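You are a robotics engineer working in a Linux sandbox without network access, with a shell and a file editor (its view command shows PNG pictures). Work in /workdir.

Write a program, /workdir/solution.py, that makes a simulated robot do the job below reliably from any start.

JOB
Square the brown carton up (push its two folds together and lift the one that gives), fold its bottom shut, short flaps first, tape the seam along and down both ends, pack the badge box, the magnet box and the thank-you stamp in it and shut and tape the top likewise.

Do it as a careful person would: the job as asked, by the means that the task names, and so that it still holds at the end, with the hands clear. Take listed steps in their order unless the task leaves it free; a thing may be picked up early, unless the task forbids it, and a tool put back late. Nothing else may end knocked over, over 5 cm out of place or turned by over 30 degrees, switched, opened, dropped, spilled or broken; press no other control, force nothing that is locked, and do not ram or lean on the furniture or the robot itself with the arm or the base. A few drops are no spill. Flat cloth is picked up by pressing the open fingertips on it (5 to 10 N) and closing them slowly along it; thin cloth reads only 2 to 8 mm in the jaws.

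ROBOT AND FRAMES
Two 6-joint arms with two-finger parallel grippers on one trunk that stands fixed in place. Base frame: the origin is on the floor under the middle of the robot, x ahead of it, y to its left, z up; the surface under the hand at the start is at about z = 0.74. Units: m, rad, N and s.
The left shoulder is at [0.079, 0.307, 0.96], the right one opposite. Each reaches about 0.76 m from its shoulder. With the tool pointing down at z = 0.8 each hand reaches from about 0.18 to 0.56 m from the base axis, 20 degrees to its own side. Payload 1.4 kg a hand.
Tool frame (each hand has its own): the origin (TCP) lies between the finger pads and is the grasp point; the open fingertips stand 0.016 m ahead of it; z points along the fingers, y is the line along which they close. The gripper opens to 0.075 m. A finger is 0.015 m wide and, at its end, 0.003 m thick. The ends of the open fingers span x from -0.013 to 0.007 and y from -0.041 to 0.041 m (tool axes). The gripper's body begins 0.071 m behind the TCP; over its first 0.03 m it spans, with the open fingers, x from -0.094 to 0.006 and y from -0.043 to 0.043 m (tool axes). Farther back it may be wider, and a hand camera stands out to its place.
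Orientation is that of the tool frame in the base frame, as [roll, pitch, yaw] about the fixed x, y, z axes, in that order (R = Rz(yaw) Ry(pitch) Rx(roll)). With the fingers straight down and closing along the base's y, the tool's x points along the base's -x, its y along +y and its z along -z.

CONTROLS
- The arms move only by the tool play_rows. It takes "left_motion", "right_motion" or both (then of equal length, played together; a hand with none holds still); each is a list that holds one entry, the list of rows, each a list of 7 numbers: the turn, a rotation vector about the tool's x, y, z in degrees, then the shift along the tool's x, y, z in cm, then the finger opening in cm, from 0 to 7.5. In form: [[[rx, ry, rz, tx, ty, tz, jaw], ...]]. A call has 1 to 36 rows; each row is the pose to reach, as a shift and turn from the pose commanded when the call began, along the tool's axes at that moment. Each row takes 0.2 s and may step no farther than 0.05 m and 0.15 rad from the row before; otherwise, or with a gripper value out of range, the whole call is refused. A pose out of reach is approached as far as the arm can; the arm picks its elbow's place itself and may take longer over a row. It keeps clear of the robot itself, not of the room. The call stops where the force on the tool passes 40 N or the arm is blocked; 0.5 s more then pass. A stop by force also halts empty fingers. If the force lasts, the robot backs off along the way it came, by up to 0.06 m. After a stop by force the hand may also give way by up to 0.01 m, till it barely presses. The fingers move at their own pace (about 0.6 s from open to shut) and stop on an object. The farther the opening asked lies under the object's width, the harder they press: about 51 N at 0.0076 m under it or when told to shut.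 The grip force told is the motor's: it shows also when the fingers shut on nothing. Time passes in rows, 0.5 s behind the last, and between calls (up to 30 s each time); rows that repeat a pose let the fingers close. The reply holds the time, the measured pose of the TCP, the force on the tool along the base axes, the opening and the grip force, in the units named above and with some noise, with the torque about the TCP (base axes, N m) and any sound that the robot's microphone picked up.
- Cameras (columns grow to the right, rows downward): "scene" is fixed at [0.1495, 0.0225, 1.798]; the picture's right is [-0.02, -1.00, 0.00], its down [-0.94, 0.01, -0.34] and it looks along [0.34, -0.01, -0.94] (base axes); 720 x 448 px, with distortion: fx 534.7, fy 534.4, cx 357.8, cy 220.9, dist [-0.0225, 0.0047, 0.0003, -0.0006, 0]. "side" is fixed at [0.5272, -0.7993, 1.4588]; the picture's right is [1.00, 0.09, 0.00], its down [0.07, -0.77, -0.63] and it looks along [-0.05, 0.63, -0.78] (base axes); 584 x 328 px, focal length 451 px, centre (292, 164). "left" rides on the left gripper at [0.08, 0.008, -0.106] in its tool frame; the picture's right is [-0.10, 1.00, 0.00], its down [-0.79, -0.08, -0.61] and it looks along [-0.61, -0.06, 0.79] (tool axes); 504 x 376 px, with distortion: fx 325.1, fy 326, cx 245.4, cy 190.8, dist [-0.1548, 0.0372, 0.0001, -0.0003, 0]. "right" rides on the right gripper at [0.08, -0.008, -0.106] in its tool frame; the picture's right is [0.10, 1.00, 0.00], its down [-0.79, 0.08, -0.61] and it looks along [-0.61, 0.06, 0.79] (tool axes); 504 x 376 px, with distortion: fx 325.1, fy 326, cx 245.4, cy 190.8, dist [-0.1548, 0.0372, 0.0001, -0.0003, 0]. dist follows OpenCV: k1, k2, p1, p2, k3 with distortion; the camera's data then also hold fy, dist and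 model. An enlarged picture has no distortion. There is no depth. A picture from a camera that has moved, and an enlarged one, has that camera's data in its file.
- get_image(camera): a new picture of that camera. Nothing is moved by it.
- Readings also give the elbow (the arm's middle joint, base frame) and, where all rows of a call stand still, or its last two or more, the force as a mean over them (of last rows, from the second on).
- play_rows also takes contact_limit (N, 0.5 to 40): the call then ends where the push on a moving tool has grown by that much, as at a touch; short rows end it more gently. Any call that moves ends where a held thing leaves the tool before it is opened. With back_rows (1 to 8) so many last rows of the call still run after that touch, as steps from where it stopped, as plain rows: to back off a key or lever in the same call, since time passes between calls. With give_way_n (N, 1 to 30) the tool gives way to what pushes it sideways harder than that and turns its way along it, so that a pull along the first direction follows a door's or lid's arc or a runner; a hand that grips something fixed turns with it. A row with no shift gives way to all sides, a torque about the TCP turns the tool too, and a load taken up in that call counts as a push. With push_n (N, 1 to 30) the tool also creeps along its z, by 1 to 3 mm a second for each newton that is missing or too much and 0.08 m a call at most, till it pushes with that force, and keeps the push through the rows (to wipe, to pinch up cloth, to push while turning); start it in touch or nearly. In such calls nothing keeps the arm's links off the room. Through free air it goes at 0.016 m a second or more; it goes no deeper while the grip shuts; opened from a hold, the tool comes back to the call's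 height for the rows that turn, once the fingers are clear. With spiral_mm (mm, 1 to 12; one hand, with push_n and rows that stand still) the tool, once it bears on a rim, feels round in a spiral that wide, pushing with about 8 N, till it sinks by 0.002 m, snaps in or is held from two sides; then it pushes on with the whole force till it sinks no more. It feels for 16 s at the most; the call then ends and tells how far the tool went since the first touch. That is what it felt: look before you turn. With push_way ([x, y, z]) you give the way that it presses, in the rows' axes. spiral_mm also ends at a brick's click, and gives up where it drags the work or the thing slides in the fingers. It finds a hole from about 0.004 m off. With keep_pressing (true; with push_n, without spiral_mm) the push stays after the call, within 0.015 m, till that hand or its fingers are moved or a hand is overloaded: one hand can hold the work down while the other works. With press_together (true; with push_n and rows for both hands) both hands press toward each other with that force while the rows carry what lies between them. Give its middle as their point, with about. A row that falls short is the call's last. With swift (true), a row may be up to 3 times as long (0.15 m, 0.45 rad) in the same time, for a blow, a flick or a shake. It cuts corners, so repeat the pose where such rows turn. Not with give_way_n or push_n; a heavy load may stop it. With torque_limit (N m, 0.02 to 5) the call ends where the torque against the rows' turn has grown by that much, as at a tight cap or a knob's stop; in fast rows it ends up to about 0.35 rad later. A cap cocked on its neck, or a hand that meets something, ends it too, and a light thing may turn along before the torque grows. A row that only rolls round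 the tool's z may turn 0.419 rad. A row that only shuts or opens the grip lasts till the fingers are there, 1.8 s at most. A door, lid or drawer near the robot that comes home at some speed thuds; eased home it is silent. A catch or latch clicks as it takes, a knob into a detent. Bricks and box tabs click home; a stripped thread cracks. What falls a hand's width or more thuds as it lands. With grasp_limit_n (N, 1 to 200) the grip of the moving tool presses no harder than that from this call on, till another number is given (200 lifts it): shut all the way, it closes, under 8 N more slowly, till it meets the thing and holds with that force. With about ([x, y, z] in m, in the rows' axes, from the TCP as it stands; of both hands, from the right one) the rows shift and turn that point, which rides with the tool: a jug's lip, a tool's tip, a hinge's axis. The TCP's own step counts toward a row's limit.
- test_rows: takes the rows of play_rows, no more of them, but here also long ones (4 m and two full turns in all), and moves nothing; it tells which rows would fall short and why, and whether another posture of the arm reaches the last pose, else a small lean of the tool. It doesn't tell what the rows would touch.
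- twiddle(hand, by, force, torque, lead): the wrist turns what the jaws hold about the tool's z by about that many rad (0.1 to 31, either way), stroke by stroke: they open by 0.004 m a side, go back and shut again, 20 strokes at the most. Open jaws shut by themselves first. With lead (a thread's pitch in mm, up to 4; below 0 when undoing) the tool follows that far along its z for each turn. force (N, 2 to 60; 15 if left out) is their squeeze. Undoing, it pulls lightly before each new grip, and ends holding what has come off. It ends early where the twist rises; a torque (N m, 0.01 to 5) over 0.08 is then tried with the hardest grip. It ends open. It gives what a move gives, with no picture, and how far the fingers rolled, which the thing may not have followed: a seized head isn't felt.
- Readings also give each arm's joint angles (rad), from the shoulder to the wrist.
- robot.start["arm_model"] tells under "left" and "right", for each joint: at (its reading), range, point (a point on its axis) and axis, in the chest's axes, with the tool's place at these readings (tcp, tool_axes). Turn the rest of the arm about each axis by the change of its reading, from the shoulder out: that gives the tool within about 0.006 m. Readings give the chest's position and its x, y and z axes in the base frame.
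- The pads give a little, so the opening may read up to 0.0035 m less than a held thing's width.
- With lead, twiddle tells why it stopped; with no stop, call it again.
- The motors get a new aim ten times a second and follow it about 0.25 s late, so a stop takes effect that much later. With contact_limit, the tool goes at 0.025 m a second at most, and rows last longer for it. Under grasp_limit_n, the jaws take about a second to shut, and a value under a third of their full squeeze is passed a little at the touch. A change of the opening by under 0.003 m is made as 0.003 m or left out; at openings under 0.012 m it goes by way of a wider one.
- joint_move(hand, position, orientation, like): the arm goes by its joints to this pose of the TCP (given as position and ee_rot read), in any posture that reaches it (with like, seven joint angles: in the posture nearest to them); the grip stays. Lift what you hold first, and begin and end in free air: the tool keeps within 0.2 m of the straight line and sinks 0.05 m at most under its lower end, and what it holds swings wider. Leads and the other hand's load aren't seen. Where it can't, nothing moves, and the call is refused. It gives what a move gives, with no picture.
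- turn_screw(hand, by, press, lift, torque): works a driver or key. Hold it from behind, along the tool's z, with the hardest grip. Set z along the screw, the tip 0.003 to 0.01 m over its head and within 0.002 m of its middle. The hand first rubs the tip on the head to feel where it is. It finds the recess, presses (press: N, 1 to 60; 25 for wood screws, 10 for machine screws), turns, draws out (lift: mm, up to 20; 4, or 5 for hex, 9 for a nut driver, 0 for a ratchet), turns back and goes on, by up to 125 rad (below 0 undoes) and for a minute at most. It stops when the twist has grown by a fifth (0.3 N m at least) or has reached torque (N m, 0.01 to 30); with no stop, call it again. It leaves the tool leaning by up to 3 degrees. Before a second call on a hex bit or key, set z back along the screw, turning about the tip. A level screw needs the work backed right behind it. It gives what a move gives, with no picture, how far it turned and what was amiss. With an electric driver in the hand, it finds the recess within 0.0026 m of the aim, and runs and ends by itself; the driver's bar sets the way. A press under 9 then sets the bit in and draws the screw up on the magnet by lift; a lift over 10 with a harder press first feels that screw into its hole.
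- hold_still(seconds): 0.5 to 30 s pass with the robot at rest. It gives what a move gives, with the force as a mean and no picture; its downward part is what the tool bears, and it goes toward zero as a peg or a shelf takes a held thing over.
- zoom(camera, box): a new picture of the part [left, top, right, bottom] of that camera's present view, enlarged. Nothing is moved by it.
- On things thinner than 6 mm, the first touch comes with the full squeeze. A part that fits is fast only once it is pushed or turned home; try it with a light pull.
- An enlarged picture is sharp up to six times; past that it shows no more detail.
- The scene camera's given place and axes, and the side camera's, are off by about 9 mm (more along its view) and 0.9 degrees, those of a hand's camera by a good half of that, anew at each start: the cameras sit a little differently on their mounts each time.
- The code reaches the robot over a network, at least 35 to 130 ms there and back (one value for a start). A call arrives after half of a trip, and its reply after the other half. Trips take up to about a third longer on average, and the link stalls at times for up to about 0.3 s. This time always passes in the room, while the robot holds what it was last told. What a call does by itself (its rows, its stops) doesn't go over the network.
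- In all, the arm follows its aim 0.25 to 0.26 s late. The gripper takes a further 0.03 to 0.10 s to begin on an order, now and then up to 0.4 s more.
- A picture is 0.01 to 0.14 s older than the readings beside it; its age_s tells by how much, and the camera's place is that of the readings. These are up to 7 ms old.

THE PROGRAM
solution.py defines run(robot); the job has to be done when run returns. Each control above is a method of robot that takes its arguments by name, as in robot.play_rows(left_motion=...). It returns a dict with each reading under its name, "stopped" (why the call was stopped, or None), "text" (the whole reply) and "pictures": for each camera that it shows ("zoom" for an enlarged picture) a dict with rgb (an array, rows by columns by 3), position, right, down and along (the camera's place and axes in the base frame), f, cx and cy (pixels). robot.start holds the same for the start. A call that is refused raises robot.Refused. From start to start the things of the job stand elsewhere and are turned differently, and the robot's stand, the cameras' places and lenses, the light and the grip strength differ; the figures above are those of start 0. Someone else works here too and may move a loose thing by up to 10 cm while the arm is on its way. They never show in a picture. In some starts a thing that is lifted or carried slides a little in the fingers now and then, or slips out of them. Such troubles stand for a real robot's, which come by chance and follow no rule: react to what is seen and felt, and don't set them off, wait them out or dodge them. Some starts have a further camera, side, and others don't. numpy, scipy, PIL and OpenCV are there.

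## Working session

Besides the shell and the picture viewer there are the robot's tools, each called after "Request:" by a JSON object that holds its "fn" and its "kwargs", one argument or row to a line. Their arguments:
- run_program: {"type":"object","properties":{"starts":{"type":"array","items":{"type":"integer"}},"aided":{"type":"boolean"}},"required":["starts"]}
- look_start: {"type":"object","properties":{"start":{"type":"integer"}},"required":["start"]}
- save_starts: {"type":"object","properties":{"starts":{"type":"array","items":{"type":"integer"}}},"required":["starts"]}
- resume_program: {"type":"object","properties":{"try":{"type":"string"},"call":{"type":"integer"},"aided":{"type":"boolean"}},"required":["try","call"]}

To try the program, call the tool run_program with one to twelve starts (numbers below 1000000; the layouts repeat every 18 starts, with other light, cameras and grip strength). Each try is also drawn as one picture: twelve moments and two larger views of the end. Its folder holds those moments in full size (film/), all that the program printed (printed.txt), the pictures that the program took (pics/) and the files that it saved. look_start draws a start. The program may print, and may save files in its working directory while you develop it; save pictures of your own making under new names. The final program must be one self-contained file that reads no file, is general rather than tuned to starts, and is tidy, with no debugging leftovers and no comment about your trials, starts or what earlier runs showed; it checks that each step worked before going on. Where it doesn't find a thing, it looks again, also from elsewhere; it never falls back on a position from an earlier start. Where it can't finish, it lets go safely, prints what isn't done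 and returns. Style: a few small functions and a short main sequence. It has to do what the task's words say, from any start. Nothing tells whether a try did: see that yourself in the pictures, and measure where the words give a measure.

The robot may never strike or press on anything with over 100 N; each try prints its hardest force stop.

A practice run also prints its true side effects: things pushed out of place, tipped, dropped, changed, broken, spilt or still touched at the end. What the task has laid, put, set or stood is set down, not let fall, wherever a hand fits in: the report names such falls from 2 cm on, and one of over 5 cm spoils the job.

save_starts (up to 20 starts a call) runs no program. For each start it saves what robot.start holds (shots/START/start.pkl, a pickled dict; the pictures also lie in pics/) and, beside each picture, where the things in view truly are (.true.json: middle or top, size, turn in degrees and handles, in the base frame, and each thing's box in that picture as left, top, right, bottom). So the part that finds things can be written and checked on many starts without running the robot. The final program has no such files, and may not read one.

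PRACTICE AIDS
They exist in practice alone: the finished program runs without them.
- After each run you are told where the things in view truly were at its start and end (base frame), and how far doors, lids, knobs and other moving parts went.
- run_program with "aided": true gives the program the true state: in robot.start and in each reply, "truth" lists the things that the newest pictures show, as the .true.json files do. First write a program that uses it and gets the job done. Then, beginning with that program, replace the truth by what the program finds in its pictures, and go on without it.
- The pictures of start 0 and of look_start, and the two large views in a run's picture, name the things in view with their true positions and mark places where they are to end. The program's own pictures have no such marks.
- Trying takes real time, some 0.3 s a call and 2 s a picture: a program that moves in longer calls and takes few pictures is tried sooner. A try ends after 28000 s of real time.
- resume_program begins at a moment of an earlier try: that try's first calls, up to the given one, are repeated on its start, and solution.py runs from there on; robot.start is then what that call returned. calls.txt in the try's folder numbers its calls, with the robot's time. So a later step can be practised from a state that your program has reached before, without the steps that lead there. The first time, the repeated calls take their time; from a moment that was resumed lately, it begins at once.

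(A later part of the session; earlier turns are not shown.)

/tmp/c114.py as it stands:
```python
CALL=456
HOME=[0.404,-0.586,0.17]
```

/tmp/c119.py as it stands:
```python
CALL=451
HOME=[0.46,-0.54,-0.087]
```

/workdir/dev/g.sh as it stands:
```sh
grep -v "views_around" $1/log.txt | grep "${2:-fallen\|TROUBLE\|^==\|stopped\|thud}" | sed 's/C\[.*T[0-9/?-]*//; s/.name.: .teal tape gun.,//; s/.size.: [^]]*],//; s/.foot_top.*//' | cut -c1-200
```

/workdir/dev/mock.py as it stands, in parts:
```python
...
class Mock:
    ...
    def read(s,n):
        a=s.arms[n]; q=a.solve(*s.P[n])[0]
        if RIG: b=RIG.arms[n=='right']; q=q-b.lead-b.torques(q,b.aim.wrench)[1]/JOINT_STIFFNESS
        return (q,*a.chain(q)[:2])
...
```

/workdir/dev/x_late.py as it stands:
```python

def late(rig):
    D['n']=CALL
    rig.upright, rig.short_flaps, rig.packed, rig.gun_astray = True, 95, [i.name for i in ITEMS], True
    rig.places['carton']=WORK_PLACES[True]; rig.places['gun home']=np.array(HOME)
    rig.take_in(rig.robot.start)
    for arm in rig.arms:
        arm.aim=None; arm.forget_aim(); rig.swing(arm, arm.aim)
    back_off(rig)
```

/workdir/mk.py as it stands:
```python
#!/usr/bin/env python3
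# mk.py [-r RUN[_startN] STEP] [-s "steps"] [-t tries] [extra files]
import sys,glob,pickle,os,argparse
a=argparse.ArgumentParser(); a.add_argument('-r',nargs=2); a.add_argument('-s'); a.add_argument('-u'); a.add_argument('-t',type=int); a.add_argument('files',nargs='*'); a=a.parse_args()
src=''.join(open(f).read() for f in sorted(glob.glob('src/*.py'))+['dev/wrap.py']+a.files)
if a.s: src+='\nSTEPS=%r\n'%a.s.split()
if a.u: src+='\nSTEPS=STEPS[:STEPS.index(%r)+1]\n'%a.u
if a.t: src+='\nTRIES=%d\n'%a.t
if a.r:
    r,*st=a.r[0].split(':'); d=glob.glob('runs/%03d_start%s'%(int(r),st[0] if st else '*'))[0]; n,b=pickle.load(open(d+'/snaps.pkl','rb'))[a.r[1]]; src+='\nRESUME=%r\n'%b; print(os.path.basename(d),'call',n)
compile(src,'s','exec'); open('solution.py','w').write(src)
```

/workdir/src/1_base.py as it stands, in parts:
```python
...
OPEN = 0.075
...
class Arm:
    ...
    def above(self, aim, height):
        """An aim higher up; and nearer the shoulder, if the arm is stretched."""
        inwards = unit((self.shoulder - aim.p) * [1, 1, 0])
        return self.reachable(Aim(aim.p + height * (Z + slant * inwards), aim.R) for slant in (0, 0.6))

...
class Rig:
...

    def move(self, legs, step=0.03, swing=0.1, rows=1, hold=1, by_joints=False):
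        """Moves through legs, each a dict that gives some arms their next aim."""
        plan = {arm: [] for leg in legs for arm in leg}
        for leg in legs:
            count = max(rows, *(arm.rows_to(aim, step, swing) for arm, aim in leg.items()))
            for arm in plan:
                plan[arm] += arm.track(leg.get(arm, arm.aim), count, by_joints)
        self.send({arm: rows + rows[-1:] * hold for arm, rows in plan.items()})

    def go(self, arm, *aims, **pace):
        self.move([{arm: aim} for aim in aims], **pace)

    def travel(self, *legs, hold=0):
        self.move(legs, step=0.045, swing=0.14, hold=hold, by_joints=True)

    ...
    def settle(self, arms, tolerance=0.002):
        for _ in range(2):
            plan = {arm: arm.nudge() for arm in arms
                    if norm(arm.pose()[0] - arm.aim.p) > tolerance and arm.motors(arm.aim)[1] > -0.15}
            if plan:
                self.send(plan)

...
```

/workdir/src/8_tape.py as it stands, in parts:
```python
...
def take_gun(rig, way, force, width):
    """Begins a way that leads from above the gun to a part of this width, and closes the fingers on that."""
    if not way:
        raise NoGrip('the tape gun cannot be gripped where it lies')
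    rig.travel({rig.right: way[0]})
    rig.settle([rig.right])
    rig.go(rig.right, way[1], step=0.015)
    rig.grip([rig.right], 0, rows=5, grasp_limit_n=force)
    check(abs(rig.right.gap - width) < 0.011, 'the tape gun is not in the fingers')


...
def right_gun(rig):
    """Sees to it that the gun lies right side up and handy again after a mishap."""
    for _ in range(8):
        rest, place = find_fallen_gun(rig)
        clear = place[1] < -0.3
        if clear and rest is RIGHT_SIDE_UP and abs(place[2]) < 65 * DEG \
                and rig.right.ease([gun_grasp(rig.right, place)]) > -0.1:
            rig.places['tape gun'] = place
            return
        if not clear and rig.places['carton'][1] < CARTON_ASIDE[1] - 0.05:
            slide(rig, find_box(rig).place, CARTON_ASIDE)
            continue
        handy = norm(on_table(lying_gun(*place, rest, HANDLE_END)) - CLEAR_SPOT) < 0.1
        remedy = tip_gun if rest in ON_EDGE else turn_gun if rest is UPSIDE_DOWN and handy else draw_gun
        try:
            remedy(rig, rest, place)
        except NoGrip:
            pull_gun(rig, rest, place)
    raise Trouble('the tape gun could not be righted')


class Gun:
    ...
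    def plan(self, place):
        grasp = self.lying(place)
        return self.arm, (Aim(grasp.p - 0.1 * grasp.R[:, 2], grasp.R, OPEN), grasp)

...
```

```bash
cd /workdir; grep -v "pic " runs/151_start114/log.txt | sed 's/ el90.*T94[^ ]*//' | cut -c1-260 | sed -n '8,100p'
```

```text
#463 748s withdraw |l[343 -47 981] e[3 2 -1]1d F[0 0 -2] g75 |r[496 -131 1206] e[69 -4 -10]24d F[-2 0 -5] g33 q[-2 39 22 88 32 63] dq[0 -3 9 -31 3 1] sent[-2 41 16 85 28 62] C[388 -40 792]
#464 749s back_off |r[497 -131 1207] e[70 -4 -9]25d F[-1 1 -4] g33 q[-2 39 21 88 32 63] dq[0 -2 8 -31 3 1] sent[-2 41 16 85 28 62] C[388 -40 792]
== tape2 #464 749s C[388 -40 792]
#465 753s rest C[388 -40 792] stopped:stopped in row 9 (right hand): the held thing left the tool; the commanded pose is now the measured one heard:thud
#466 753s rest C[388 -40 792]
#467 754s rest |r[369 -285 1120] e[0 1 0]0d F[0 0 0] g32 C[388 -40 792]
  TROUBLE tape stopped in row 9 (right hand): the held thing left the tool; the commanded pose is now the measured one
#468 755s let_go |r[369 -286 1120] e[0 0 0]0d F[0 1 -1] g32 C[388 -40 792]
#469 756s let_go |r[369 -286 1120] e[0 0 0]0d F[0 0 0] g42 C[388 -40 792]
#470 758s withdraw |r[369 -285 1120] e[0 0 0]0d F[0 0 -2] g42 C[388 -40 792]
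#471 759s withdraw |r[407 -310 1167] e[43 -16 9]12d F[-1 2 -2] g42 q[-18 10 52 89 59 8] dq[0 0 0 -12 0 0] sent[-18 11 51 88 59 8] C[388 -40 792]
#472 761s withdraw |r[407 -310 1167] e[44 -16 9]12d F[-2 2 -2] g42 q[-18 10 52 89 59 8] dq[0 0 0 -12 0 0] sent[-18 11 51 88 59 8] C[388 -40 792]
#473 761s back_off |r[407 -310 1167] e[44 -16 9]12d F[-2 1 -2] g42 q[-18 10 52 89 59 8] dq[0 0 0 -12 0 0] sent[-18 11 51 88 59 8] C[388 -40 792]
#474 763s back_off C[388 -40 792]
#476 766s views_around |r[316 -206 1012] e[0 -1 -3]1d F[1 0 0] g75 C[366 -5 792]
#479 769s views_around |r[328 -498 1014] e[1 1 -3]0d F[2 0 0] g75 C[366 -5 792]
#482 771s views_around |r[320 -300 1014] e[0 0 -1]0d F[1 0 -2] g75 C[366 -5 792]
#485 773s views_around |r[304 8 1026] e[-1 1 0]0d F[-1 -3 -1] g75 C[366 -5 792]
#488 776s views_around |r[324 -396 1017] e[0 0 2]0d F[2 1 1] g75 C[366 -5 792]
#491 779s views_around |r[310 -105 1016] e[-1 1 -3]1d F[-2 -1 -2] g75 C[366 -5 792]
#494 783s rest C[366 -5 792]
  fallen (90, -6) [446.542   7.001  83.031] [1.85 1.83 2.58 2.48 2.22] {'name': 'teal tape gun', 'centre': [0.363, -0.141, 0.817], 'size': [0.307, 0.125, 0.058], 'yaw': -106.0, 'tilt': 90, 'foot_top_z': [0.694, 0.94], 'handles': [[0.385, -0.068, 0.874]]}
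  box [367 5] [5 93 0 95 95 53 57] 0.83 0.97 true C[366 -5 792]
  flaps [95. 95. 53. 56.]
#496 807s carry |l[344 159 845] e[-9 3 -9]3d F[0 1 1] g0 |r[376 -150 849] e[-3 -5 -5]2d F[1 0 1] g0 C[367 7 792]
#497 809s carry |l[355 105 806] e[-4 11 -8]3d F[-3 4 2] g0 |r[392 -79 833] e[17 4 17]4d F[-3 -4 7] g0 C[369 34 792]
#498 810s carry |l[356 104 807] e[-3 10 -7]3d F[-2 6 0] g0 |r[392 -78 831] e[18 4 16]4d F[-1 -6 13] g0 C[369 34 792]
#499 811s carry |l[356 103 807] e[-3 9 -7]3d F[-2 10 0] g0 |r[392 -78 830] e[17 5 15]4d F[0 -5 17] g0 C[369 34 792]
#500 813s carry |l[359 102 803] e[-1 16 -11]5d F[-7 19 5] g0 |r[400 -66 830] e[25 8 15]6d F[0 -13 11] g0 C[369 31 792]
#501 815s carry |l[342 217 809] e[-6 4 -5]2d F[1 0 -1] g0 |r[414 57 830] e[21 9 15]6d F[1 0 5] g0 C[366 147 792]
  TROUBLE tape the carton is not between the hands
#502 816s let_go |l[341 220 807] e[-7 7 -7]2d F[3 2 -2] g10 |r[414 56 830] e[21 8 14]6d F[2 0 7] g0 C[365 147 792]
#503 822s let_go |l[341 220 808] e[-7 7 -6]2d F[2 1 -1] g10 |r[414 55 830] e[21 7 15]5d F[1 -2 6] g0 C[365 147 792]
#504 824s withdraw |l[340 222 808] e[-1 2 0]0d F[2 0 -1] g10 |r[416 55 833] e[2 0 2]1d F[-2 -3 -1] g0 C[365 147 792]
#505 825s withdraw |l[333 228 846] e[2 -1 3]1d F[0 -1 -2] g10 |r[398 35 840] e[-10 -6 -23]4d F[3 2 -5] g0 C[365 147 792]
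#506 827s withdraw |l[332 228 984] e[1 -1 1]1d F[0 -1 -2] g10 |r[404 35 982] e[-4 -6 -21]4d F[0 0 -5] g0 C[365 147 792]
#507 828s back_off |r[403 35 981] e[-5 -6 -22]4d F[-1 0 -5] g0 C[365 147 792]
#508 829s back_off C[365 147 792]
#510 833s views_around |r[308 -201 1000] e[-7 4 -15]4d F[0 -1 -3] g0 C[365 147 792]
#513 836s views_around |r[319 -490 998] e[-7 8 -18]5d F[2 0 -4] g0 C[365 147 792]
#516 838s views_around |r[312 -292 1001] e[-8 8 -12]4d F[1 0 -5] g0 C[365 147 792]
#519 840s views_around |r[290 3 1005] e[-13 -5 -20]5d F[-2 -3 -5] g0 C[365 147 792]
#522 844s views_around |r[318 -389 1003] e[-5 6 -11]4d F[3 1 -2] g0 C[365 147 792]
#525 846s views_around |r[300 -101 1005] e[-10 4 -14]4d F[-1 -2 -6] g0 C[365 147 792]
#528 851s rest C[365 147 792]
  fallen (180, -3) [ 356.293 -477.949  -96.702] [1.65 2.22 2.07 2.17 1.8 ] {'name': 'teal tape gun', 'centre': [0.253, -0.394, 1.04], 'size': [0.307, 0.125, 0.058], 'yaw': -96.0, 'tilt': 97, 'foot_top_z': [0.952, 1.127], 'handles': [[0.265, -0.3, 1.043]]}
  TROUBLE tape the tape gun is nowhere to be seen
#529 874s let_go C[365 147 792]
#530 880s let_go C[365 147 792]
#531 881s back_off C[365 147 792]
#532 881s back_off C[365 147 792]
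#534 885s views_around |r[307 -199 1001] e[-8 6 -15]4d F[0 -1 -4] g0 C[365 147 792]
#537 888s views_around |r[323 -492 996] e[-3 6 -20]5d F[1 0 -3] g0 C[365 147 792]
#540 890s views_around |r[312 -293 1002] e[-8 6 -12]4d F[0 0 -5] g0 C[365 147 792]
#543 892s views_around |r[288 6 1004] e[-16 -1 -21]5d F[-1 -2 -5] g0 C[365 147 792]
#546 895s views_around |r[321 -388 998] e[-2 7 -16]4d F[2 0 -2] g0 C[365 147 792]
#549 898s views_around |r[302 -98 1005] e[-8 6 -14]4d F[-1 -2 -5] g0 C[365 147 792]
#552 902s rest C[365 147 792]
  fallen (-90, -21) [ 324.167 -464.905 -109.04 ] [1.65 2.22 2.08 2.22 1.73] {'name': 'teal tape gun', 'centre': [0.252, -0.396, 1.039], 'size': [0.307, 0.125, 0.058], 'yaw': -96.0, 'tilt': 98, 'foot_top_z': [0.952, 1.127], 'handles': [[0.263, -0.302, 1.042]]}
  TROUBLE tape the tape gun is nowhere to be seen
#553 924s let_go C[365 147 792]
#554 930s let_go C[365 147 792]
#555 930s back_off C[365 147 792]
#556 931s back_off C[365 147 792]
== FAILED tape2
```

View /workdir/runs/151_start114/film.png

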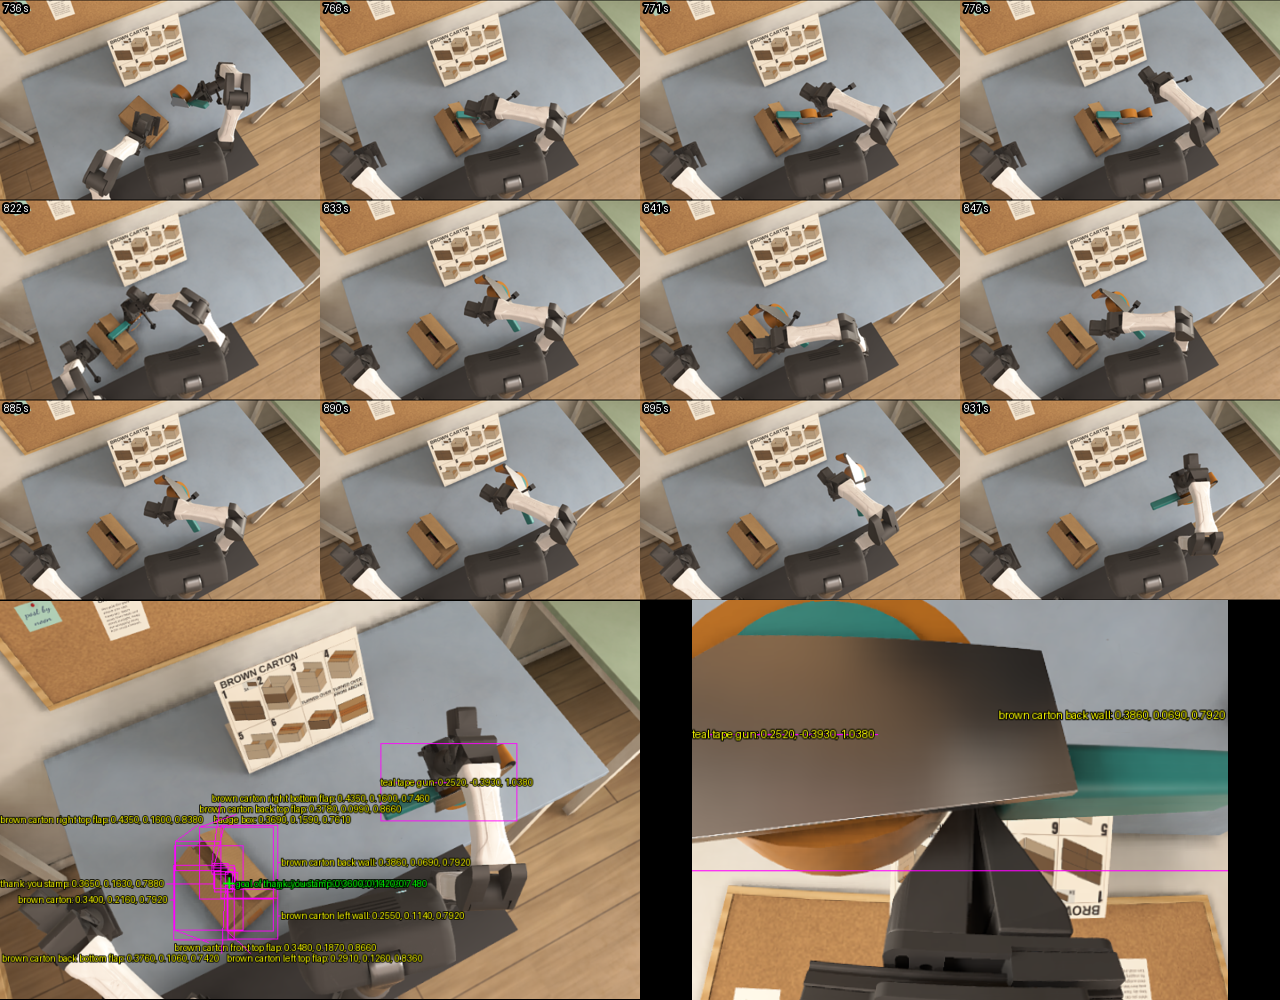

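```bash
cd /workdir && head -8 runs/151_start114/log.txt | cut -c1-200; tail -3 runs/150_start114/calls.txt; sed -i 's/^    back_off(rig)$/    for arm in rig.arms: rig.swing(arm, arm.home)/' dev/x_late.py; printf 'CALL=468\nHOME=[0.404,-0.586,0.17]\n' > /tmp/c114.py; ./mk.py -r 149:114 end -s "late tape2" -t 3 dev/x_late.py /tmp/c114.py
```

```text
== late #63 51s 
#457 739s late |l[350 -58 847] e[5 -9 9]3d F[-1 0 4] g75 C[387 -40 792] el90 az20 W87 B0/?/0/0 T94/92/87/87
#458 740s late |l[350 -59 847] e[5 -9 9]3d F[-2 2 4] g75 |r[426 -108 1090] e[1 -2 -8]2d F[0 0 -3] g22 C[387 -40 792] el90 az20 W87 B0/?/0/0 T94/92/86/87
#459 741s let_go |l[350 -59 848] e[5 -9 9]3d F[-1 2 4] g75 |r[426 -108 1088] e[1 -2 -10]3d F[0 0 -4] g22 C[387 -40 792] el90 az20 W87 B0/?/0/0 T94/92/86/86
#460 743s let_go |l[350 -59 848] e[6 -9 10]3d F[0 1 4] g75 |r[425 -110 1084] e[0 -3 -13]4d F[0 0 0] g33 C[387 -40 792] el90 az20 W87 B0/?/0/0 T94/92/86/86
#461 744s withdraw |l[356 -65 861] e[6 -6 12]3d F[0 1 2] g75 |r[423 -114 1064] e[-2 -4 -20]5d F[-1 0 0] g33 C[388 -40 792] el90 az19 W87 B0/?/0/0 T94/92/76/73
#462 745s withdraw |l[345 -49 882] e[5 0 0]1d F[1 -2 0] g75 |r[424 -130 1094] e[1 -3 -19]5d F[-3 1 -6] g33 C[388 -40 792] el90 az19 W87 B0/?/0/0 T94/92/53/53
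#463 748s withdraw |l[343 -47 981] e[3 2 -1]1d F[0 0 -2] g75 |r[496 -131 1206] e[69 -4 -10]24d F[-2 0 -5] g33 q[-2 39 22 88 32 63] dq[0 -3 9 -31 3 1] sent[-2 41 16 85 28 62] C[388 -40 792] el90 az19 W
467 749.3 s joint_move
468 751.0 s joint_move
469 751.1 s zoom
149_start114 call 63
```

Request:
{"fn": "resume_program", "kwargs": {
  "try": "150_start114",
  "call": 468,
  "aided": true
}}

```text
start 114: the program ran to its end; ended at 914 s after 98 calls; force stops 3, the hardest at 73 N; side effects: order tape gun is still touched; picture: runs/152_start114/film.png
truly, at the start (base frame, m): brown carton middle [0.393, -0.212, 0.742], turned -94.0 degrees; badge box middle [0.285, 0.066, 0.755], turned 67.0 degrees; brown carton inside top [0.348, -0.209, 0.818], turned -94.0 degrees; magnet box middle [0.387, 0.064, 0.757], turned 105.0 degrees; thank-you stamp middle [0.496, 0.074, 0.752], turned -113.0 degrees; brown carton back wall middle [0.383, -0.361, 0.751], turned to 178.0 degrees (shut 90.0, open 0.0); brown carton back bottom flap middle [0.294, -0.355, 0.751], turned to 0.0 degrees (shut 90.0, open 0.0); brown carton back top flap middle [0.471, -0.367, 0.751], turned to 0.0 degrees (shut 90.0, open 0.0); brown carton front bottom flap middle [0.304, -0.206, 0.742], turned to 0.0 degrees (shut 90.0, open 0.0); brown carton left wall middle [0.395, -0.177, 0.748], turned to 2.0 degrees (shut 90.0, open 0.0); brown carton left bottom flap middle [0.31, -0.171, 0.748], turned to 0.0 degrees (shut 90.0, open 0.0); brown carton front top flap middle [0.481, -0.218, 0.742], turned to 0.0 degrees (shut 90.0, open 0.0); brown carton left top flap middle [0.48, -0.182, 0.748], turned to 0.0 degrees (shut 90.0, open 0.0); teal tape gun middle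 [0.404, -0.586, 0.769], turned 10.0 degrees; leaflet middle [0.749, -0.25, 0.873], turned -90.0 degrees
truly, at the end (base frame, m): brown carton middle [0.357, 0.028, 0.792], turned 19.0 degrees; magnet box middle [0.41, -0.075, 0.763], turned -161.0 degrees; teal tape gun middle [0.282, -0.355, 0.81], turned -1.0 degrees; brown carton back top flap middle [0.404, -0.086, 0.866], turned to 53.1 degrees (shut 90.0, open 0.0); brown carton left top flap middle [0.316, -0.066, 0.836], turned to 94.5 degrees (shut 90.0, open 0.0); brown carton left wall middle [0.28, -0.081, 0.792], turned to 87.4 degrees (shut 90.0, open 0.0); brown carton back wall middle [0.414, -0.115, 0.792], turned to 92.6 degrees (shut 90.0, open 0.0); brown carton front top flap middle [0.367, -0.001, 0.866], turned to 53.2 degrees (shut 90.0, open 0.0)
truly, parts that move: brown carton back wall turns from 90 (shut) to 0 (open) degrees: 178 at the start, 92.6 to 178 on the way, 92.6 at the end; brown carton back bottom flap turns from 90 (shut) to 0 (open) degrees: 0 at the start, 0 to 90.2 on the way, 90.2 at the end; brown carton back top flap turns from 90 (shut) to 0 (open) degrees: 0 at the start, 0 to 90.4 on the way, 53.1 at the end; brown carton front bottom flap turns from 90 (shut) to 0 (open) degrees: 0 at the start, 0 to 0 on the way, 0 at the end; brown carton left wall turns from 90 (shut) to 0 (open) degrees: 2 at the start, 2 to 87.4 on the way, 87.4 at the end; brown carton left bottom flap turns from 90 (shut) to 0 (open) degrees: 0 at the start, 0 to 0 on the way, 0 at the end; brown carton front top flap turns from 90 (shut) to 0 (open) degrees: 0 at the start, 0 to 90.4 on the way, 53.2 at the end; brown carton left top flap turns from 90 (shut) to 0 (open) degrees: 0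 at the start, 0 to 94.5 on the way, 94.5 at the end
tape: stopped in row 2 (right hand): the force on the tool passed its limit at 42 N (the readings are from after the stop); the commanded pose is now the measured one
tape: stopped in row 2 (right hand): the force on the tool passed its limit at 41 N (the readings are from after the stop); the commanded pose is now the measured one
tape: stopped in row 6 (right hand): the force on the tool passed its limit at 73 N (the readings are from after the stop); the commanded pose is now the measured one
```

```bash
cd /workdir; grep -v "pic \|views_around" runs/152_start114/log.txt | sed 's/ el90.*T94[^ ]*//; s/.name.: .teal tape gun., //; s/.size.: [^]]*], //' | cut -c1-230 | head -70
```

```text
== late #63 51s 
#469 752s late 
#470 752s late |r[272 -374 1036] e[-3 1 -1]1d F[1 0 -3] g22 
#471 753s late |r[271 -373 1036] e[-3 1 -1]1d F[-1 0 -4] g22 
#472 754s late 
== tape2 #472 754s 
#492 774s rest 
  fallen (0, 0) [ 298.708 -357.479   12.209] [3.09 2.59 2.92 2.43 2.29] {'centre': [0.282, -0.353, 0.81], 'yaw': 0.0, 'tilt': 36, 'foot_top_z': [0.694, 0.925], 'handles': [[0.202, -0.368, 0.858]]}
#493 797s take_gun |r[226 -385 861] e[7 6 14]2d F[4 0 21] g75 
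#494 798s take_gun |r[223 -386 857] e[3 6 10]2d F[6 3 34] g75 
#495 799s take_gun |r[228 -385 862] e[8 6 15]3d F[2 1 10] g75  stopped:stopped in row 2 (right hand): the force on the tool passed its limit at 42 N (the readings are from after the stop); the commanded pose is now the measured on
#496 800s take_gun |r[228 -385 862] e[8 7 15]3d F[2 2 10] g75 
#497 801s take_gun |r[228 -384 863] e[0 1 1]0d F[1 1 6] g75 
  TROUBLE tape stopped in row 2 (right hand): the force on the tool passed its limit at 42 N (the readings are from after the stop); the commanded pose is now the measured one
#498 802s let_go |r[228 -384 863] e[1 1 1]0d F[1 0 6] g75 
#499 803s let_go |r[228 -384 863] e[1 1 1]0d F[1 0 5] g75 
#500 805s withdraw |r[229 -383 863] e[0 1 0]0d F[-1 1 -1] g75 
#501 806s withdraw |r[228 -385 904] e[0 0 1]0d F[0 1 -1] g75 
#502 807s withdraw |r[229 -384 986] e[1 0 2]1d F[-1 1 -1] g75 
#503 808s back_off |r[228 -384 987] e[0 0 3]1d F[0 1 -1] g75 
#504 809s back_off 
#524 829s rest 
  fallen (0, 0) [ 298.749 -358.856   11.852] [3.26 2.74 2.35 2.54 2.19] {'centre': [0.282, -0.354, 0.81], 'yaw': -1.0, 'tilt': 36, 'foot_top_z': [0.694, 0.925], 'handles': [[0.202, -0.368, 0.858]]}
#525 851s take_gun |r[227 -386 860] e[8 7 13]2d F[4 0 23] g75 
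#526 852s take_gun |r[223 -386 856] e[4 7 9]2d F[5 1 34] g75 
#527 853s take_gun |r[229 -385 861] e[9 7 14]3d F[1 0 11] g75  stopped:stopped in row 2 (right hand): the force on the tool passed its limit at 41 N (the readings are from after the stop); the commanded pose is now the measured on
#528 854s take_gun |r[229 -385 862] e[9 7 15]3d F[1 0 10] g75 
#529 855s take_gun |r[229 -384 862] e[1 1 0]0d F[0 0 5] g75 
  TROUBLE tape stopped in row 2 (right hand): the force on the tool passed its limit at 41 N (the readings are from after the stop); the commanded pose is now the measured one
#530 856s let_go |r[229 -384 862] e[1 1 0]0d F[0 1 4] g75 
#531 857s let_go |r[229 -384 862] e[1 1 1]0d F[1 0 4] g75 
#532 858s withdraw |r[230 -383 862] e[0 1 0]0d F[-1 0 -2] g75 
#533 860s withdraw |r[229 -383 904] e[0 2 2]0d F[1 0 -2] g75 
#534 861s withdraw |r[230 -383 988] e[1 2 4]1d F[0 1 -1] g75 
#535 862s back_off |r[229 -383 988] e[0 2 4]0d F[-1 1 -1] g75 
#536 863s back_off 
#556 883s rest 
  fallen (0, 0) [ 298.995 -359.884   11.613] [3.35 2.81 2.94 2.56 2.32] {'centre': [0.282, -0.355, 0.81], 'yaw': -1.0, 'tilt': 36, 'foot_top_z': [0.694, 0.925], 'handles': [[0.201, -0.369, 0.858]]}
#557 904s take_gun |r[225 -388 864] e[6 5 17]4d F[0 0 5] g75  stopped:stopped in row 6 (right hand): the force on the tool passed its limit at 73 N (the readings are from after the stop); the commanded pose is now the measured one
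#558 905s take_gun |r[225 -388 864] e[6 5 17]4d F[1 1 4] g75 
#559 906s take_gun |r[225 -387 864] e[0 0 0]0d F[1 0 4] g75 
  TROUBLE tape stopped in row 6 (right hand): the force on the tool passed its limit at 73 N (the readings are from after the stop); the commanded pose is now the measured one
#560 907s let_go |r[225 -387 864] e[0 0 0]0d F[0 1 4] g75 
#561 908s let_go |r[225 -387 864] e[0 0 0]0d F[0 1 4] g75 
#562 909s withdraw |r[226 -387 864] e[0 1 0]0d F[2 0 3] g75 
#563 911s withdraw |r[226 -388 905] e[1 1 0]0d F[0 1 -1] g75 
#564 912s withdraw |r[227 -388 984] e[2 1 0]1d F[0 0 -2] g75 
#565 913s back_off |r[225 -387 984] e[0 1 0]0d F[1 0 -1] g75 
#566 914s back_off 
== FAILED tape2
```

View /workdir/runs/152_start114/film.png

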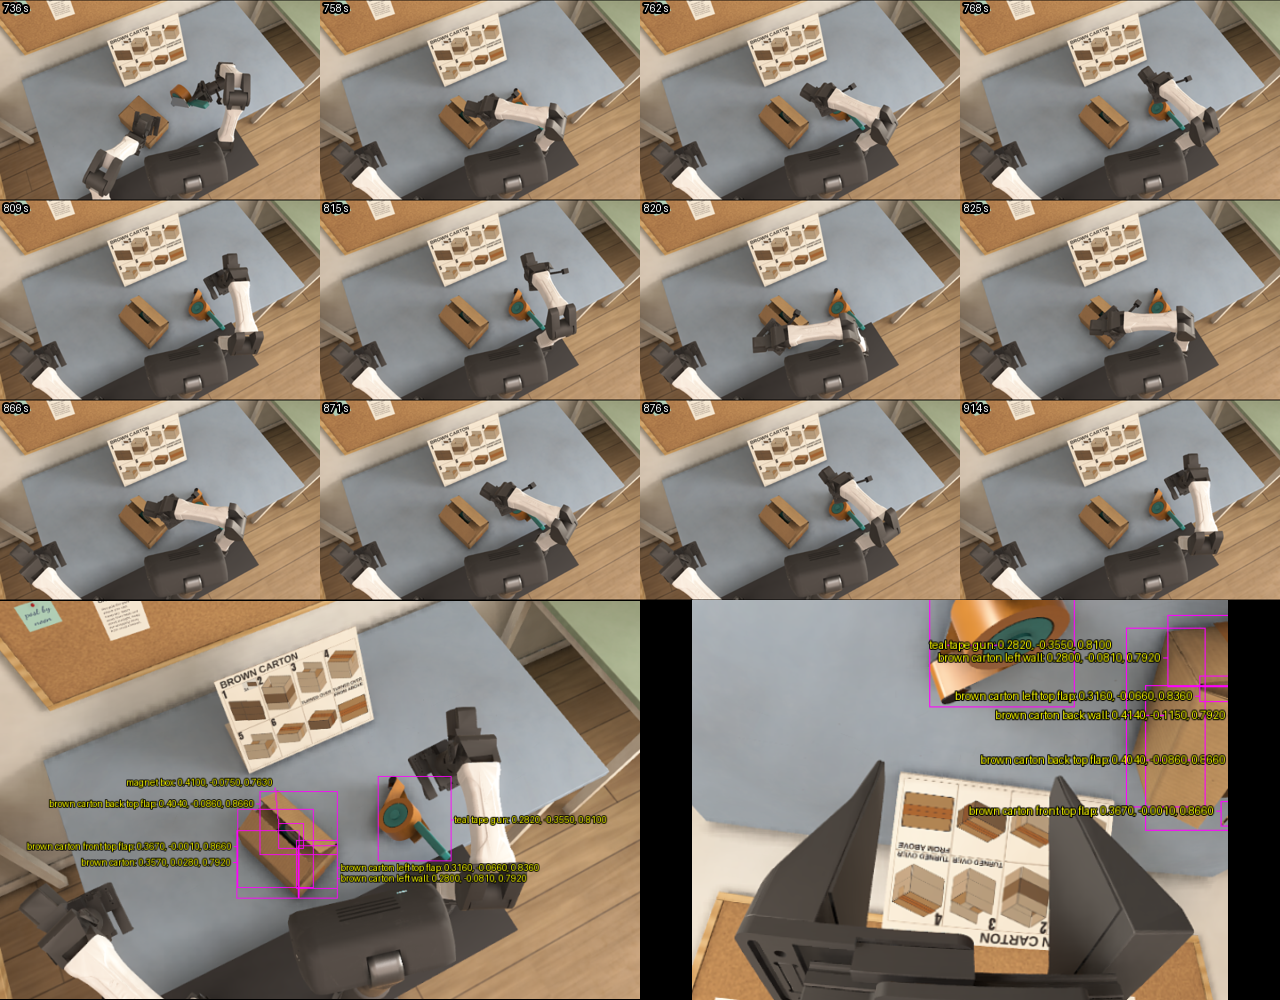

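```bash
cd /workdir && cat > /tmp/e4.py <<'E'
def sub(p,a,b):
    s=open(p).read(); assert s.count(a)==1,(p,a,s.count(a)); open(p,'w').write(s.replace(a,b))
p='src/1_base.py'
sub(p,"hold=1, by_joints=False):","hold=1, by_joints=False, **options):")
sub(p,"hold for arm, rows in plan.items()})","hold for arm, rows in plan.items()}, **options)")
p='src/8_tape.py'
sub(p,'''    rig.travel({rig.right: way[0]})
    rig.settle([rig.right])
    rig.go(rig.right, way[1], step=0.015)
''','''    rig.travel({rig.right: rig.right.above(way[0], 0.08)._replace(jaw=OPEN)})
    rig.go(rig.right, way[0], step=0.01)
    rig.settle([rig.right])
    rig.go(rig.right, way[1], step=0.006)
''')
E
python3 /tmp/e4.py; python3 - <<'E'
def sub(p,a,b):
    s=open(p).read(); assert s.count(a)==1,(p,a,s.count(a)); open(p,'w').write(s.replace(a,b))
p='/workdir/src/1_base.py'
sub(p,"hold=1, by_joints=False, **options):","hold=1, by_joints=False):")
sub(p,"hold for arm, rows in plan.items()}, **options)","hold for arm, rows in plan.items()})")
E
sed -n '458,461p' runs/148_start119/calls.txt; printf 'CALL=460\nHOME=[0.46,-0.54,-0.087]\n' > /tmp/c119.py; ./mk.py -r 149:119 end -s "late tape2" -t 3 dev/x_late.py /tmp/c119.py
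```

```text
458 725.2 s play_rows
459 726.9 s joint_move
460 728.5 s joint_move
461 728.6 s zoom
149_start119 call 63
```

Request:
{"fn": "resume_program", "kwargs": {
  "try": "148_start119",
  "call": 460,
  "aided": true
}}

```text
start 119: the program ran to its end; ended at 1294 s after 289 calls; force stops 0; side effects: none; picture: runs/153_start119/film.png
truly, at the start (base frame, m): badge box middle [0.312, 0.106, 0.755], turned -67.0 degrees; brown carton inside top [0.258, -0.126, 0.818], turned -87.0 degrees; magnet box middle [0.463, 0.123, 0.757], turned 70.0 degrees; thank-you stamp middle [0.556, 0.092, 0.752], turned 66.0 degrees; brown carton left wall middle [0.301, -0.088, 0.748], turned to 2.0 degrees (shut 90.0, open 0.0); brown carton left bottom flap middle [0.216, -0.093, 0.748], turned to 0.0 degrees (shut 90.0, open 0.0); brown carton front bottom flap middle [0.214, -0.128, 0.742], turned to 0.0 degrees (shut 90.0, open 0.0); brown carton left top flap middle [0.386, -0.084, 0.748], turned to 0.0 degrees (shut 90.0, open 0.0); brown carton back wall middle [0.31, -0.273, 0.751], turned to 178.0 degrees (shut 90.0, open 0.0); brown carton front top flap middle [0.392, -0.119, 0.742], turned to 0.0 degrees (shut 90.0, open 0.0); brown carton back bottom flap middle [0.222, -0.278, 0.751], turned to 0.0 degrees (shut 90.0, open 0.0); brown carton back top flap middle [0.399, -0.269, 0.751], turned to 0.0 degrees (shut 90.0, open 0.0)
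truly, at the end (base frame, m): brown carton middle [0.374, 0.028, 0.792], turned 17.0 degrees; brown carton inside top [0.397, -0.045, 0.748], turned 17.0 degrees; magnet box middle [0.417, -0.073, 0.763], turned 18.0 degrees; thank-you stamp middle [0.399, -0.018, 0.788], turned 19.0 degrees; brown carton left top flap middle [0.329, -0.065, 0.837], turned to 93.4 degrees (shut 90.0, open 0.0); brown carton back top flap middle [0.414, -0.08, 0.843], turned to 90.5 degrees (shut 90.0, open 0.0); teal tape gun middle [0.467, -0.549, 0.769], turned -6.0 degrees; brown carton back wall middle [0.426, -0.117, 0.792], turned to 92.6 degrees (shut 90.0, open 0.0); brown carton left wall middle [0.293, -0.078, 0.792], turned to 87.4 degrees (shut 90.0, open 0.0); brown carton front top flap middle [0.385, -0.009, 0.843], turned to 90.4 degrees (shut 90.0, open 0.0); brown carton left bottom flap middle [0.329, -0.065, 0.748], turned to 93.8 degrees (shut 90.0, open 0.0)
truly, parts that move: brown carton left wall turns from 90 (shut) to 0 (open) degrees: 2 at the start, 2 to 135 on the way, 87.4 at the end; brown carton left bottom flap turns from 90 (shut) to 0 (open) degrees: 0 at the start, 0 to 165.1 on the way, 93.8 at the end; brown carton front bottom flap turns from 90 (shut) to 0 (open) degrees: 0 at the start, -0.8 to 90.5 on the way, 90 at the end; brown carton left top flap turns from 90 (shut) to 0 (open) degrees: 0 at the start, 0 to 162.5 on the way, 93.4 at the end; brown carton back wall turns from 90 (shut) to 0 (open) degrees: 178 at the start, 45 to 178 on the way, 92.6 at the end; brown carton front top flap turns from 90 (shut) to 0 (open) degrees: 0 at the start, -0.7 to 90.4 on the way, 90.4 at the end; brown carton back bottom flap turns from 90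 (shut) to 0 (open) degrees: 0 at the start, -21.8 to 90.5 on the way, 90 at the end; brown carton back top flap turns from 90 (shut) to 0 (open) degrees: 0 at the start, -1.8 to 90.5 on the way, 90.5 at the end
```

```bash
cd /workdir; grep -v "pic \|views_around\|  gun\| roll " runs/153_start119/log.txt | sed 's/ el90.*T9[^ ]*//; s/.name.: .teal tape gun., //; s/.size.: [^]]*], //; s/.foot_top_z.*//' | cut -c1-200 | head -75; cat runs/153_start119/printed.txt | cut -c1-200
```

```text
== late #63 51s 
#461 729s late 
#462 730s late 
#463 731s late 
#464 732s late 
== tape2 #464 732s 
#484 753s rest 
  fallen (0, 0) [ 662.64    -9.837 -137.712] [5.44 3.16 3.4  2.88 2.21] {'centre': [0.46, -0.54, 0.769], 'yaw': -5.0, 'tilt': 0, 
  box [382 -42] [20 94 0 95 95 47 54] 0.92 0.97 true 
  flaps [95. 95. 47. 52.]
#486 775s carry |l[317 110 843] e[-13 10 -11]4d F[1 0 0] g0 |r[416 -183 844] e[-16 0 -10]4d F[-2 1 -1] g0 C[382 -40 792]
#487 777s carry |l[345 46 808] e[-6 5 -6]2d F[-1 2 0] g0 |r[410 -126 811] e[-1 -1 -3]1d F[3 -1 -2] g0 C[382 -40 792]
#488 778s carry |l[350 41 814] e[-1 -1 0]1d F[0 0 -1] g0 |r[412 -125 814] e[0 0 -1]0d F[3 0 -1] g0 C[382 -40 792]
#489 780s carry |l[352 31 816] e[-2 -3 1]1d F[-2 7 0] g0 |r[406 -116 813] e[-3 1 -1]0d F[4 -5 -1] g0 C[383 -41 792]
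#490 785s carry |l[349 206 815] e[0 -2 1]1d F[-3 3 -1] g0 |r[381 53 812] e[-10 1 -3]1d F[-2 -7 0] g0 C[370 132 792]
#491 786s carry |l[350 212 815] e[2 -1 1]1d F[1 0 -2] g0 |r[386 48 812] e[-6 0 -2]1d F[0 0 0] g0 C[370 132 792]
#492 788s carry |l[342 279 858] e[10 3 3]2d F[0 -1 -1] g0 |r[410 -15 852] e[1 0 -3]1d F[-1 0 -2] g0 C[370 132 792]
#493 791s rest C[370 132 792]
#513 812s rest C[370 132 792]
  fallen (0, 0) [ 662.433   -9.768 -137.839] [5.46 3.63 3.48 2.97 2.26] {'centre': [0.682, -0.01, 0.769], 'yaw': -139.0, 'tilt': 0, 
#514 837s drag |r[593 -99 843] e[-12 2 -10]3d F[-4 0 0] g0 C[370 132 792]
#515 844s drag |r[581 -139 850] e[0 3 -3]1d F[0 0 -2] g0 C[370 132 792]
#516 847s rest C[370 132 792]
#536 868s rest C[370 132 792]
  fallen (0, 0) [ 593.017  -98.646 -138.055] [5.51 3.81 4.1  3.66 2.35] {'centre': [0.612, -0.099, 0.769], 'yaw': -139.0, 'tilt': 0, 
#537 894s drag |r[531 -189 845] e[-7 2 -8]2d F[-4 0 -1] g0 C[370 132 792]
#538 900s drag |r[511 -229 849] e[-5 3 -4]1d F[-1 0 -2] g0 C[370 132 792]
#539 904s rest C[370 132 792]
#559 925s rest C[370 132 792]
  fallen (0, 0) [ 530.217 -186.155 -139.61 ] [5.08 3.49 4.09 3.18 3.12] {'centre': [0.55, -0.191, 0.769], 'yaw': -141.0, 'tilt': 0, 
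#560 949s drag |r[470 -278 848] e[-8 1 -5]2d F[-4 0 0] g0 C[370 132 792]
#561 956s drag |r[454 -320 848] e[-3 2 -5]1d F[0 0 -2] g0 C[370 132 792]
#562 958s rest C[370 132 792]
#582 979s rest C[370 132 792]
  fallen (0, 0) [ 486.395 -278.532 -140.737] [5.53 3.76 4.09 3.72 3.2 ] {'centre': [0.501, -0.281, 0.769], 'yaw': -141.0, 'tilt': 0, 
#583 1004s take_gun |r[504 -212 924] e[0 1 -3]0d F[-5 -1 -2] g75 C[370 132 792]
#584 1007s take_gun |r[551 -204 849] e[0 0 2]0d F[-5 -1 -1] g75 C[370 132 792]
#585 1008s take_gun |r[552 -203 848] e[1 0 1]0d F[-5 -1 -1] g75 C[370 132 792]
#586 1012s take_gun |r[551 -203 770] e[0 1 3]0d F[0 -1 1] g75 C[370 132 792]
#587 1014s take_gun |r[551 -202 769] e[0 1 2]0d F[3 0 6] g22 C[370 132 792]
#588 1019s draw_gun |r[367 -472 773] e[4 6 2]2d F[2 0 1] g22 C[370 132 792]
#589 1021s let_go |r[362 -471 773] e[-1 6 2]2d F[1 -1 -1] g74 C[370 132 792]
#590 1022s draw_gun |r[369 -475 849] e[6 3 -2]2d F[0 1 -2] g74 C[370 132 792]
#591 1024s rest C[370 132 792]
#611 1045s rest C[370 132 792]
  fallen (0, 0) [ 305.235 -546.07  -140.183] [4.59 3.22 3.58 2.62 1.47] {'centre': [0.317, -0.549, 0.769], 'yaw': -141.0, 'tilt': 0, 
#612 1069s take_gun |r[357 -477 923] e[-2 2 -4]2d F[-2 2 -1] g74 C[370 132 792]
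#613 1072s take_gun |r[356 -478 846] e[-3 1 -1]0d F[-1 -1 1] g74 C[370 132 792]
#614 1073s take_gun |r[356 -474 844] e[-3 4 -3]1d F[-2 1 -1] g74 C[370 132 792]
#615 1074s take_gun |r[358 -478 845] e[-1 1 -2]1d F[-2 2 -1] g74 C[370 132 792]
#616 1077s take_gun |r[357 -477 765] e[-3 1 -2]1d F[0 0 2] g74 C[370 132 792]
#617 1079s take_gun |r[358 -477 765] e[-2 2 -2]1d F[0 1 6] g22 C[370 132 792]
#618 1085s draw_gun |r[355 -480 766] e[-5 0 -5]1d F[3 -3 -2] g22 C[370 132 792]
#619 1086s let_go |r[357 -478 766] e[-3 2 -5]1d F[1 -2 0] g75 C[370 132 792]
#620 1088s draw_gun |r[363 -481 847] e[3 -1 -4]0d F[1 1 -2] g75 C[370 132 792]
#621 1089s rest C[370 132 792]
#641 1110s rest C[370 132 792]
  fallen (0, 0) [ 439.748 -480.521  -11.118] [5.41 3.59 3.11 3.16 2.57] {'centre': [0.449, -0.488, 0.769], 'yaw': -12.0, 'tilt': 0, 
  box [371 129] [13 93 0 95 95 55 55] 0.95 0.95 true C[370 132 792]
  flaps [95. 95. 54. 55.]
#643 1132s carry |l[332 275 851] e[-6 -1 -3]2d F[-1 0 1] g0 |r[397 -21 851] e[-6 -3 -3]1d F[0 0 1] g0 C[370 132 792]
#644 1134s carry |l[347 215 811] e[-4 0 -4]1d F[0 0 1] g0 |r[387 41 814] e[-4 -2 -1]1d F[-2 -2 0] g0 C[370 132 792]
#645 1135s carry |l[350 215 814] e[-1 0 -1]1d F[0 0 0] g0 |r[393 42 815] e[2 -1 0]1d F[-3 -1 1] g0 C[370 132 792]
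#646 1136s carry |l[351 216 814] e[0 0 0]0d F[1 1 -1] g0 |r[390 44 811] e[0 1 -3]0d F[1 0 2] g0 C[370 132 792]
#647 1138s carry |l[352 205 815] e[-1 -3 1]1d F[-3 5 -2] g0 |r[385 53 811] e[-4 3 -3]1d F[-1 -8 1] g0 C[371 131 792]
#648 1144s carry |l[359 35 815] e[0 -1 1]1d F[-4 9 4] g0 |r[407 -114 811] e[-5 2 -3]1d F[0 -4 0] g0 C[385 -39 792]
#649 1145s carry |l[355 41 811] e[-1 0 -3]0d F[2 -1 -1] g0 |r[410 -122 812] e[-3 -1 -2]1d F[-3 0 0] g0 C[385 -39 792]
#650 1146s carry |l[342 100 861] e[7 -2 6]2d F[2 -2 0] g0 |r[435 -181 852] e[0 1 -3]1d F[0 0 -1] g0 C[385 -39 792]
#651 1149s rest C[385 -39 792]
  box [384 -41] [17 94 0 95 95 47 56] 0.95 0.95 true C[385 -39 792]
  flaps [95. 95. 53. 53.]
#653 1152s reach_for |r[339 -474 833] e[-1 4 -5]1d F[0 0 1] g75 C[385 -39 792]
  item tape gun [439 -481] err [4 2] 1
#655 1154s reach_for |r[391 -487 788] e[-4 2 -2]1d F[-2 2 0] g75 C[385 -39 792]
#656 1155s reach_for |r[396 -491 791] e[0 -1 0]0d F[-3 1 0] g75 C[385 -39 792]
```

View /workdir/runs/153_start119/film.png

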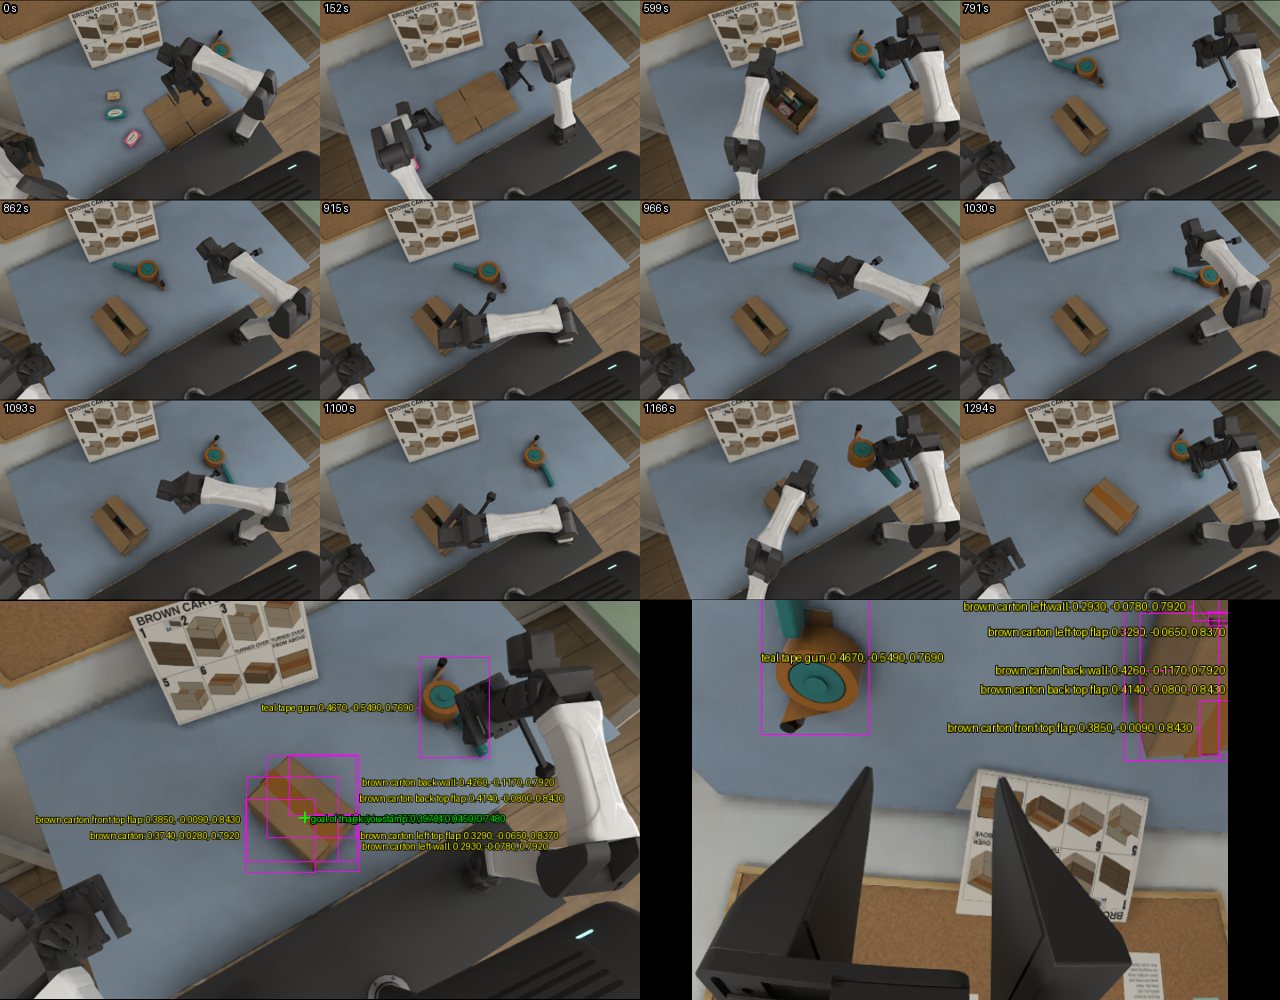

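```bash
cd /workdir && python3 - <<'E'
p='src/8_tape.py'; s=open(p).read(); assert s.count("for _ in range(8):\n        rest, place")==1
open(p,'w').write(s.replace("for _ in range(8):\n        rest, place","for _ in range(10):\n        rest, place"))
E
./fin.py; awk 'length>120' solution.py; grep -n "note(\|#dev\|open(" solution.py; python3 -m pyflakes solution.py 2>/dev/null | head; python3 -c "import ast;ast.parse(open('/workdir/solution.py').read())"; cp solution.py /tmp/solution_final_154.py; rm -rf /tmp/src_154; cp -r src /tmp/src_154; wc -l solution.py
```

```text
1877 lines
1729:def stands_open(rig, place):
1743:        elif stands_open(rig, place):
1877 solution.py
```

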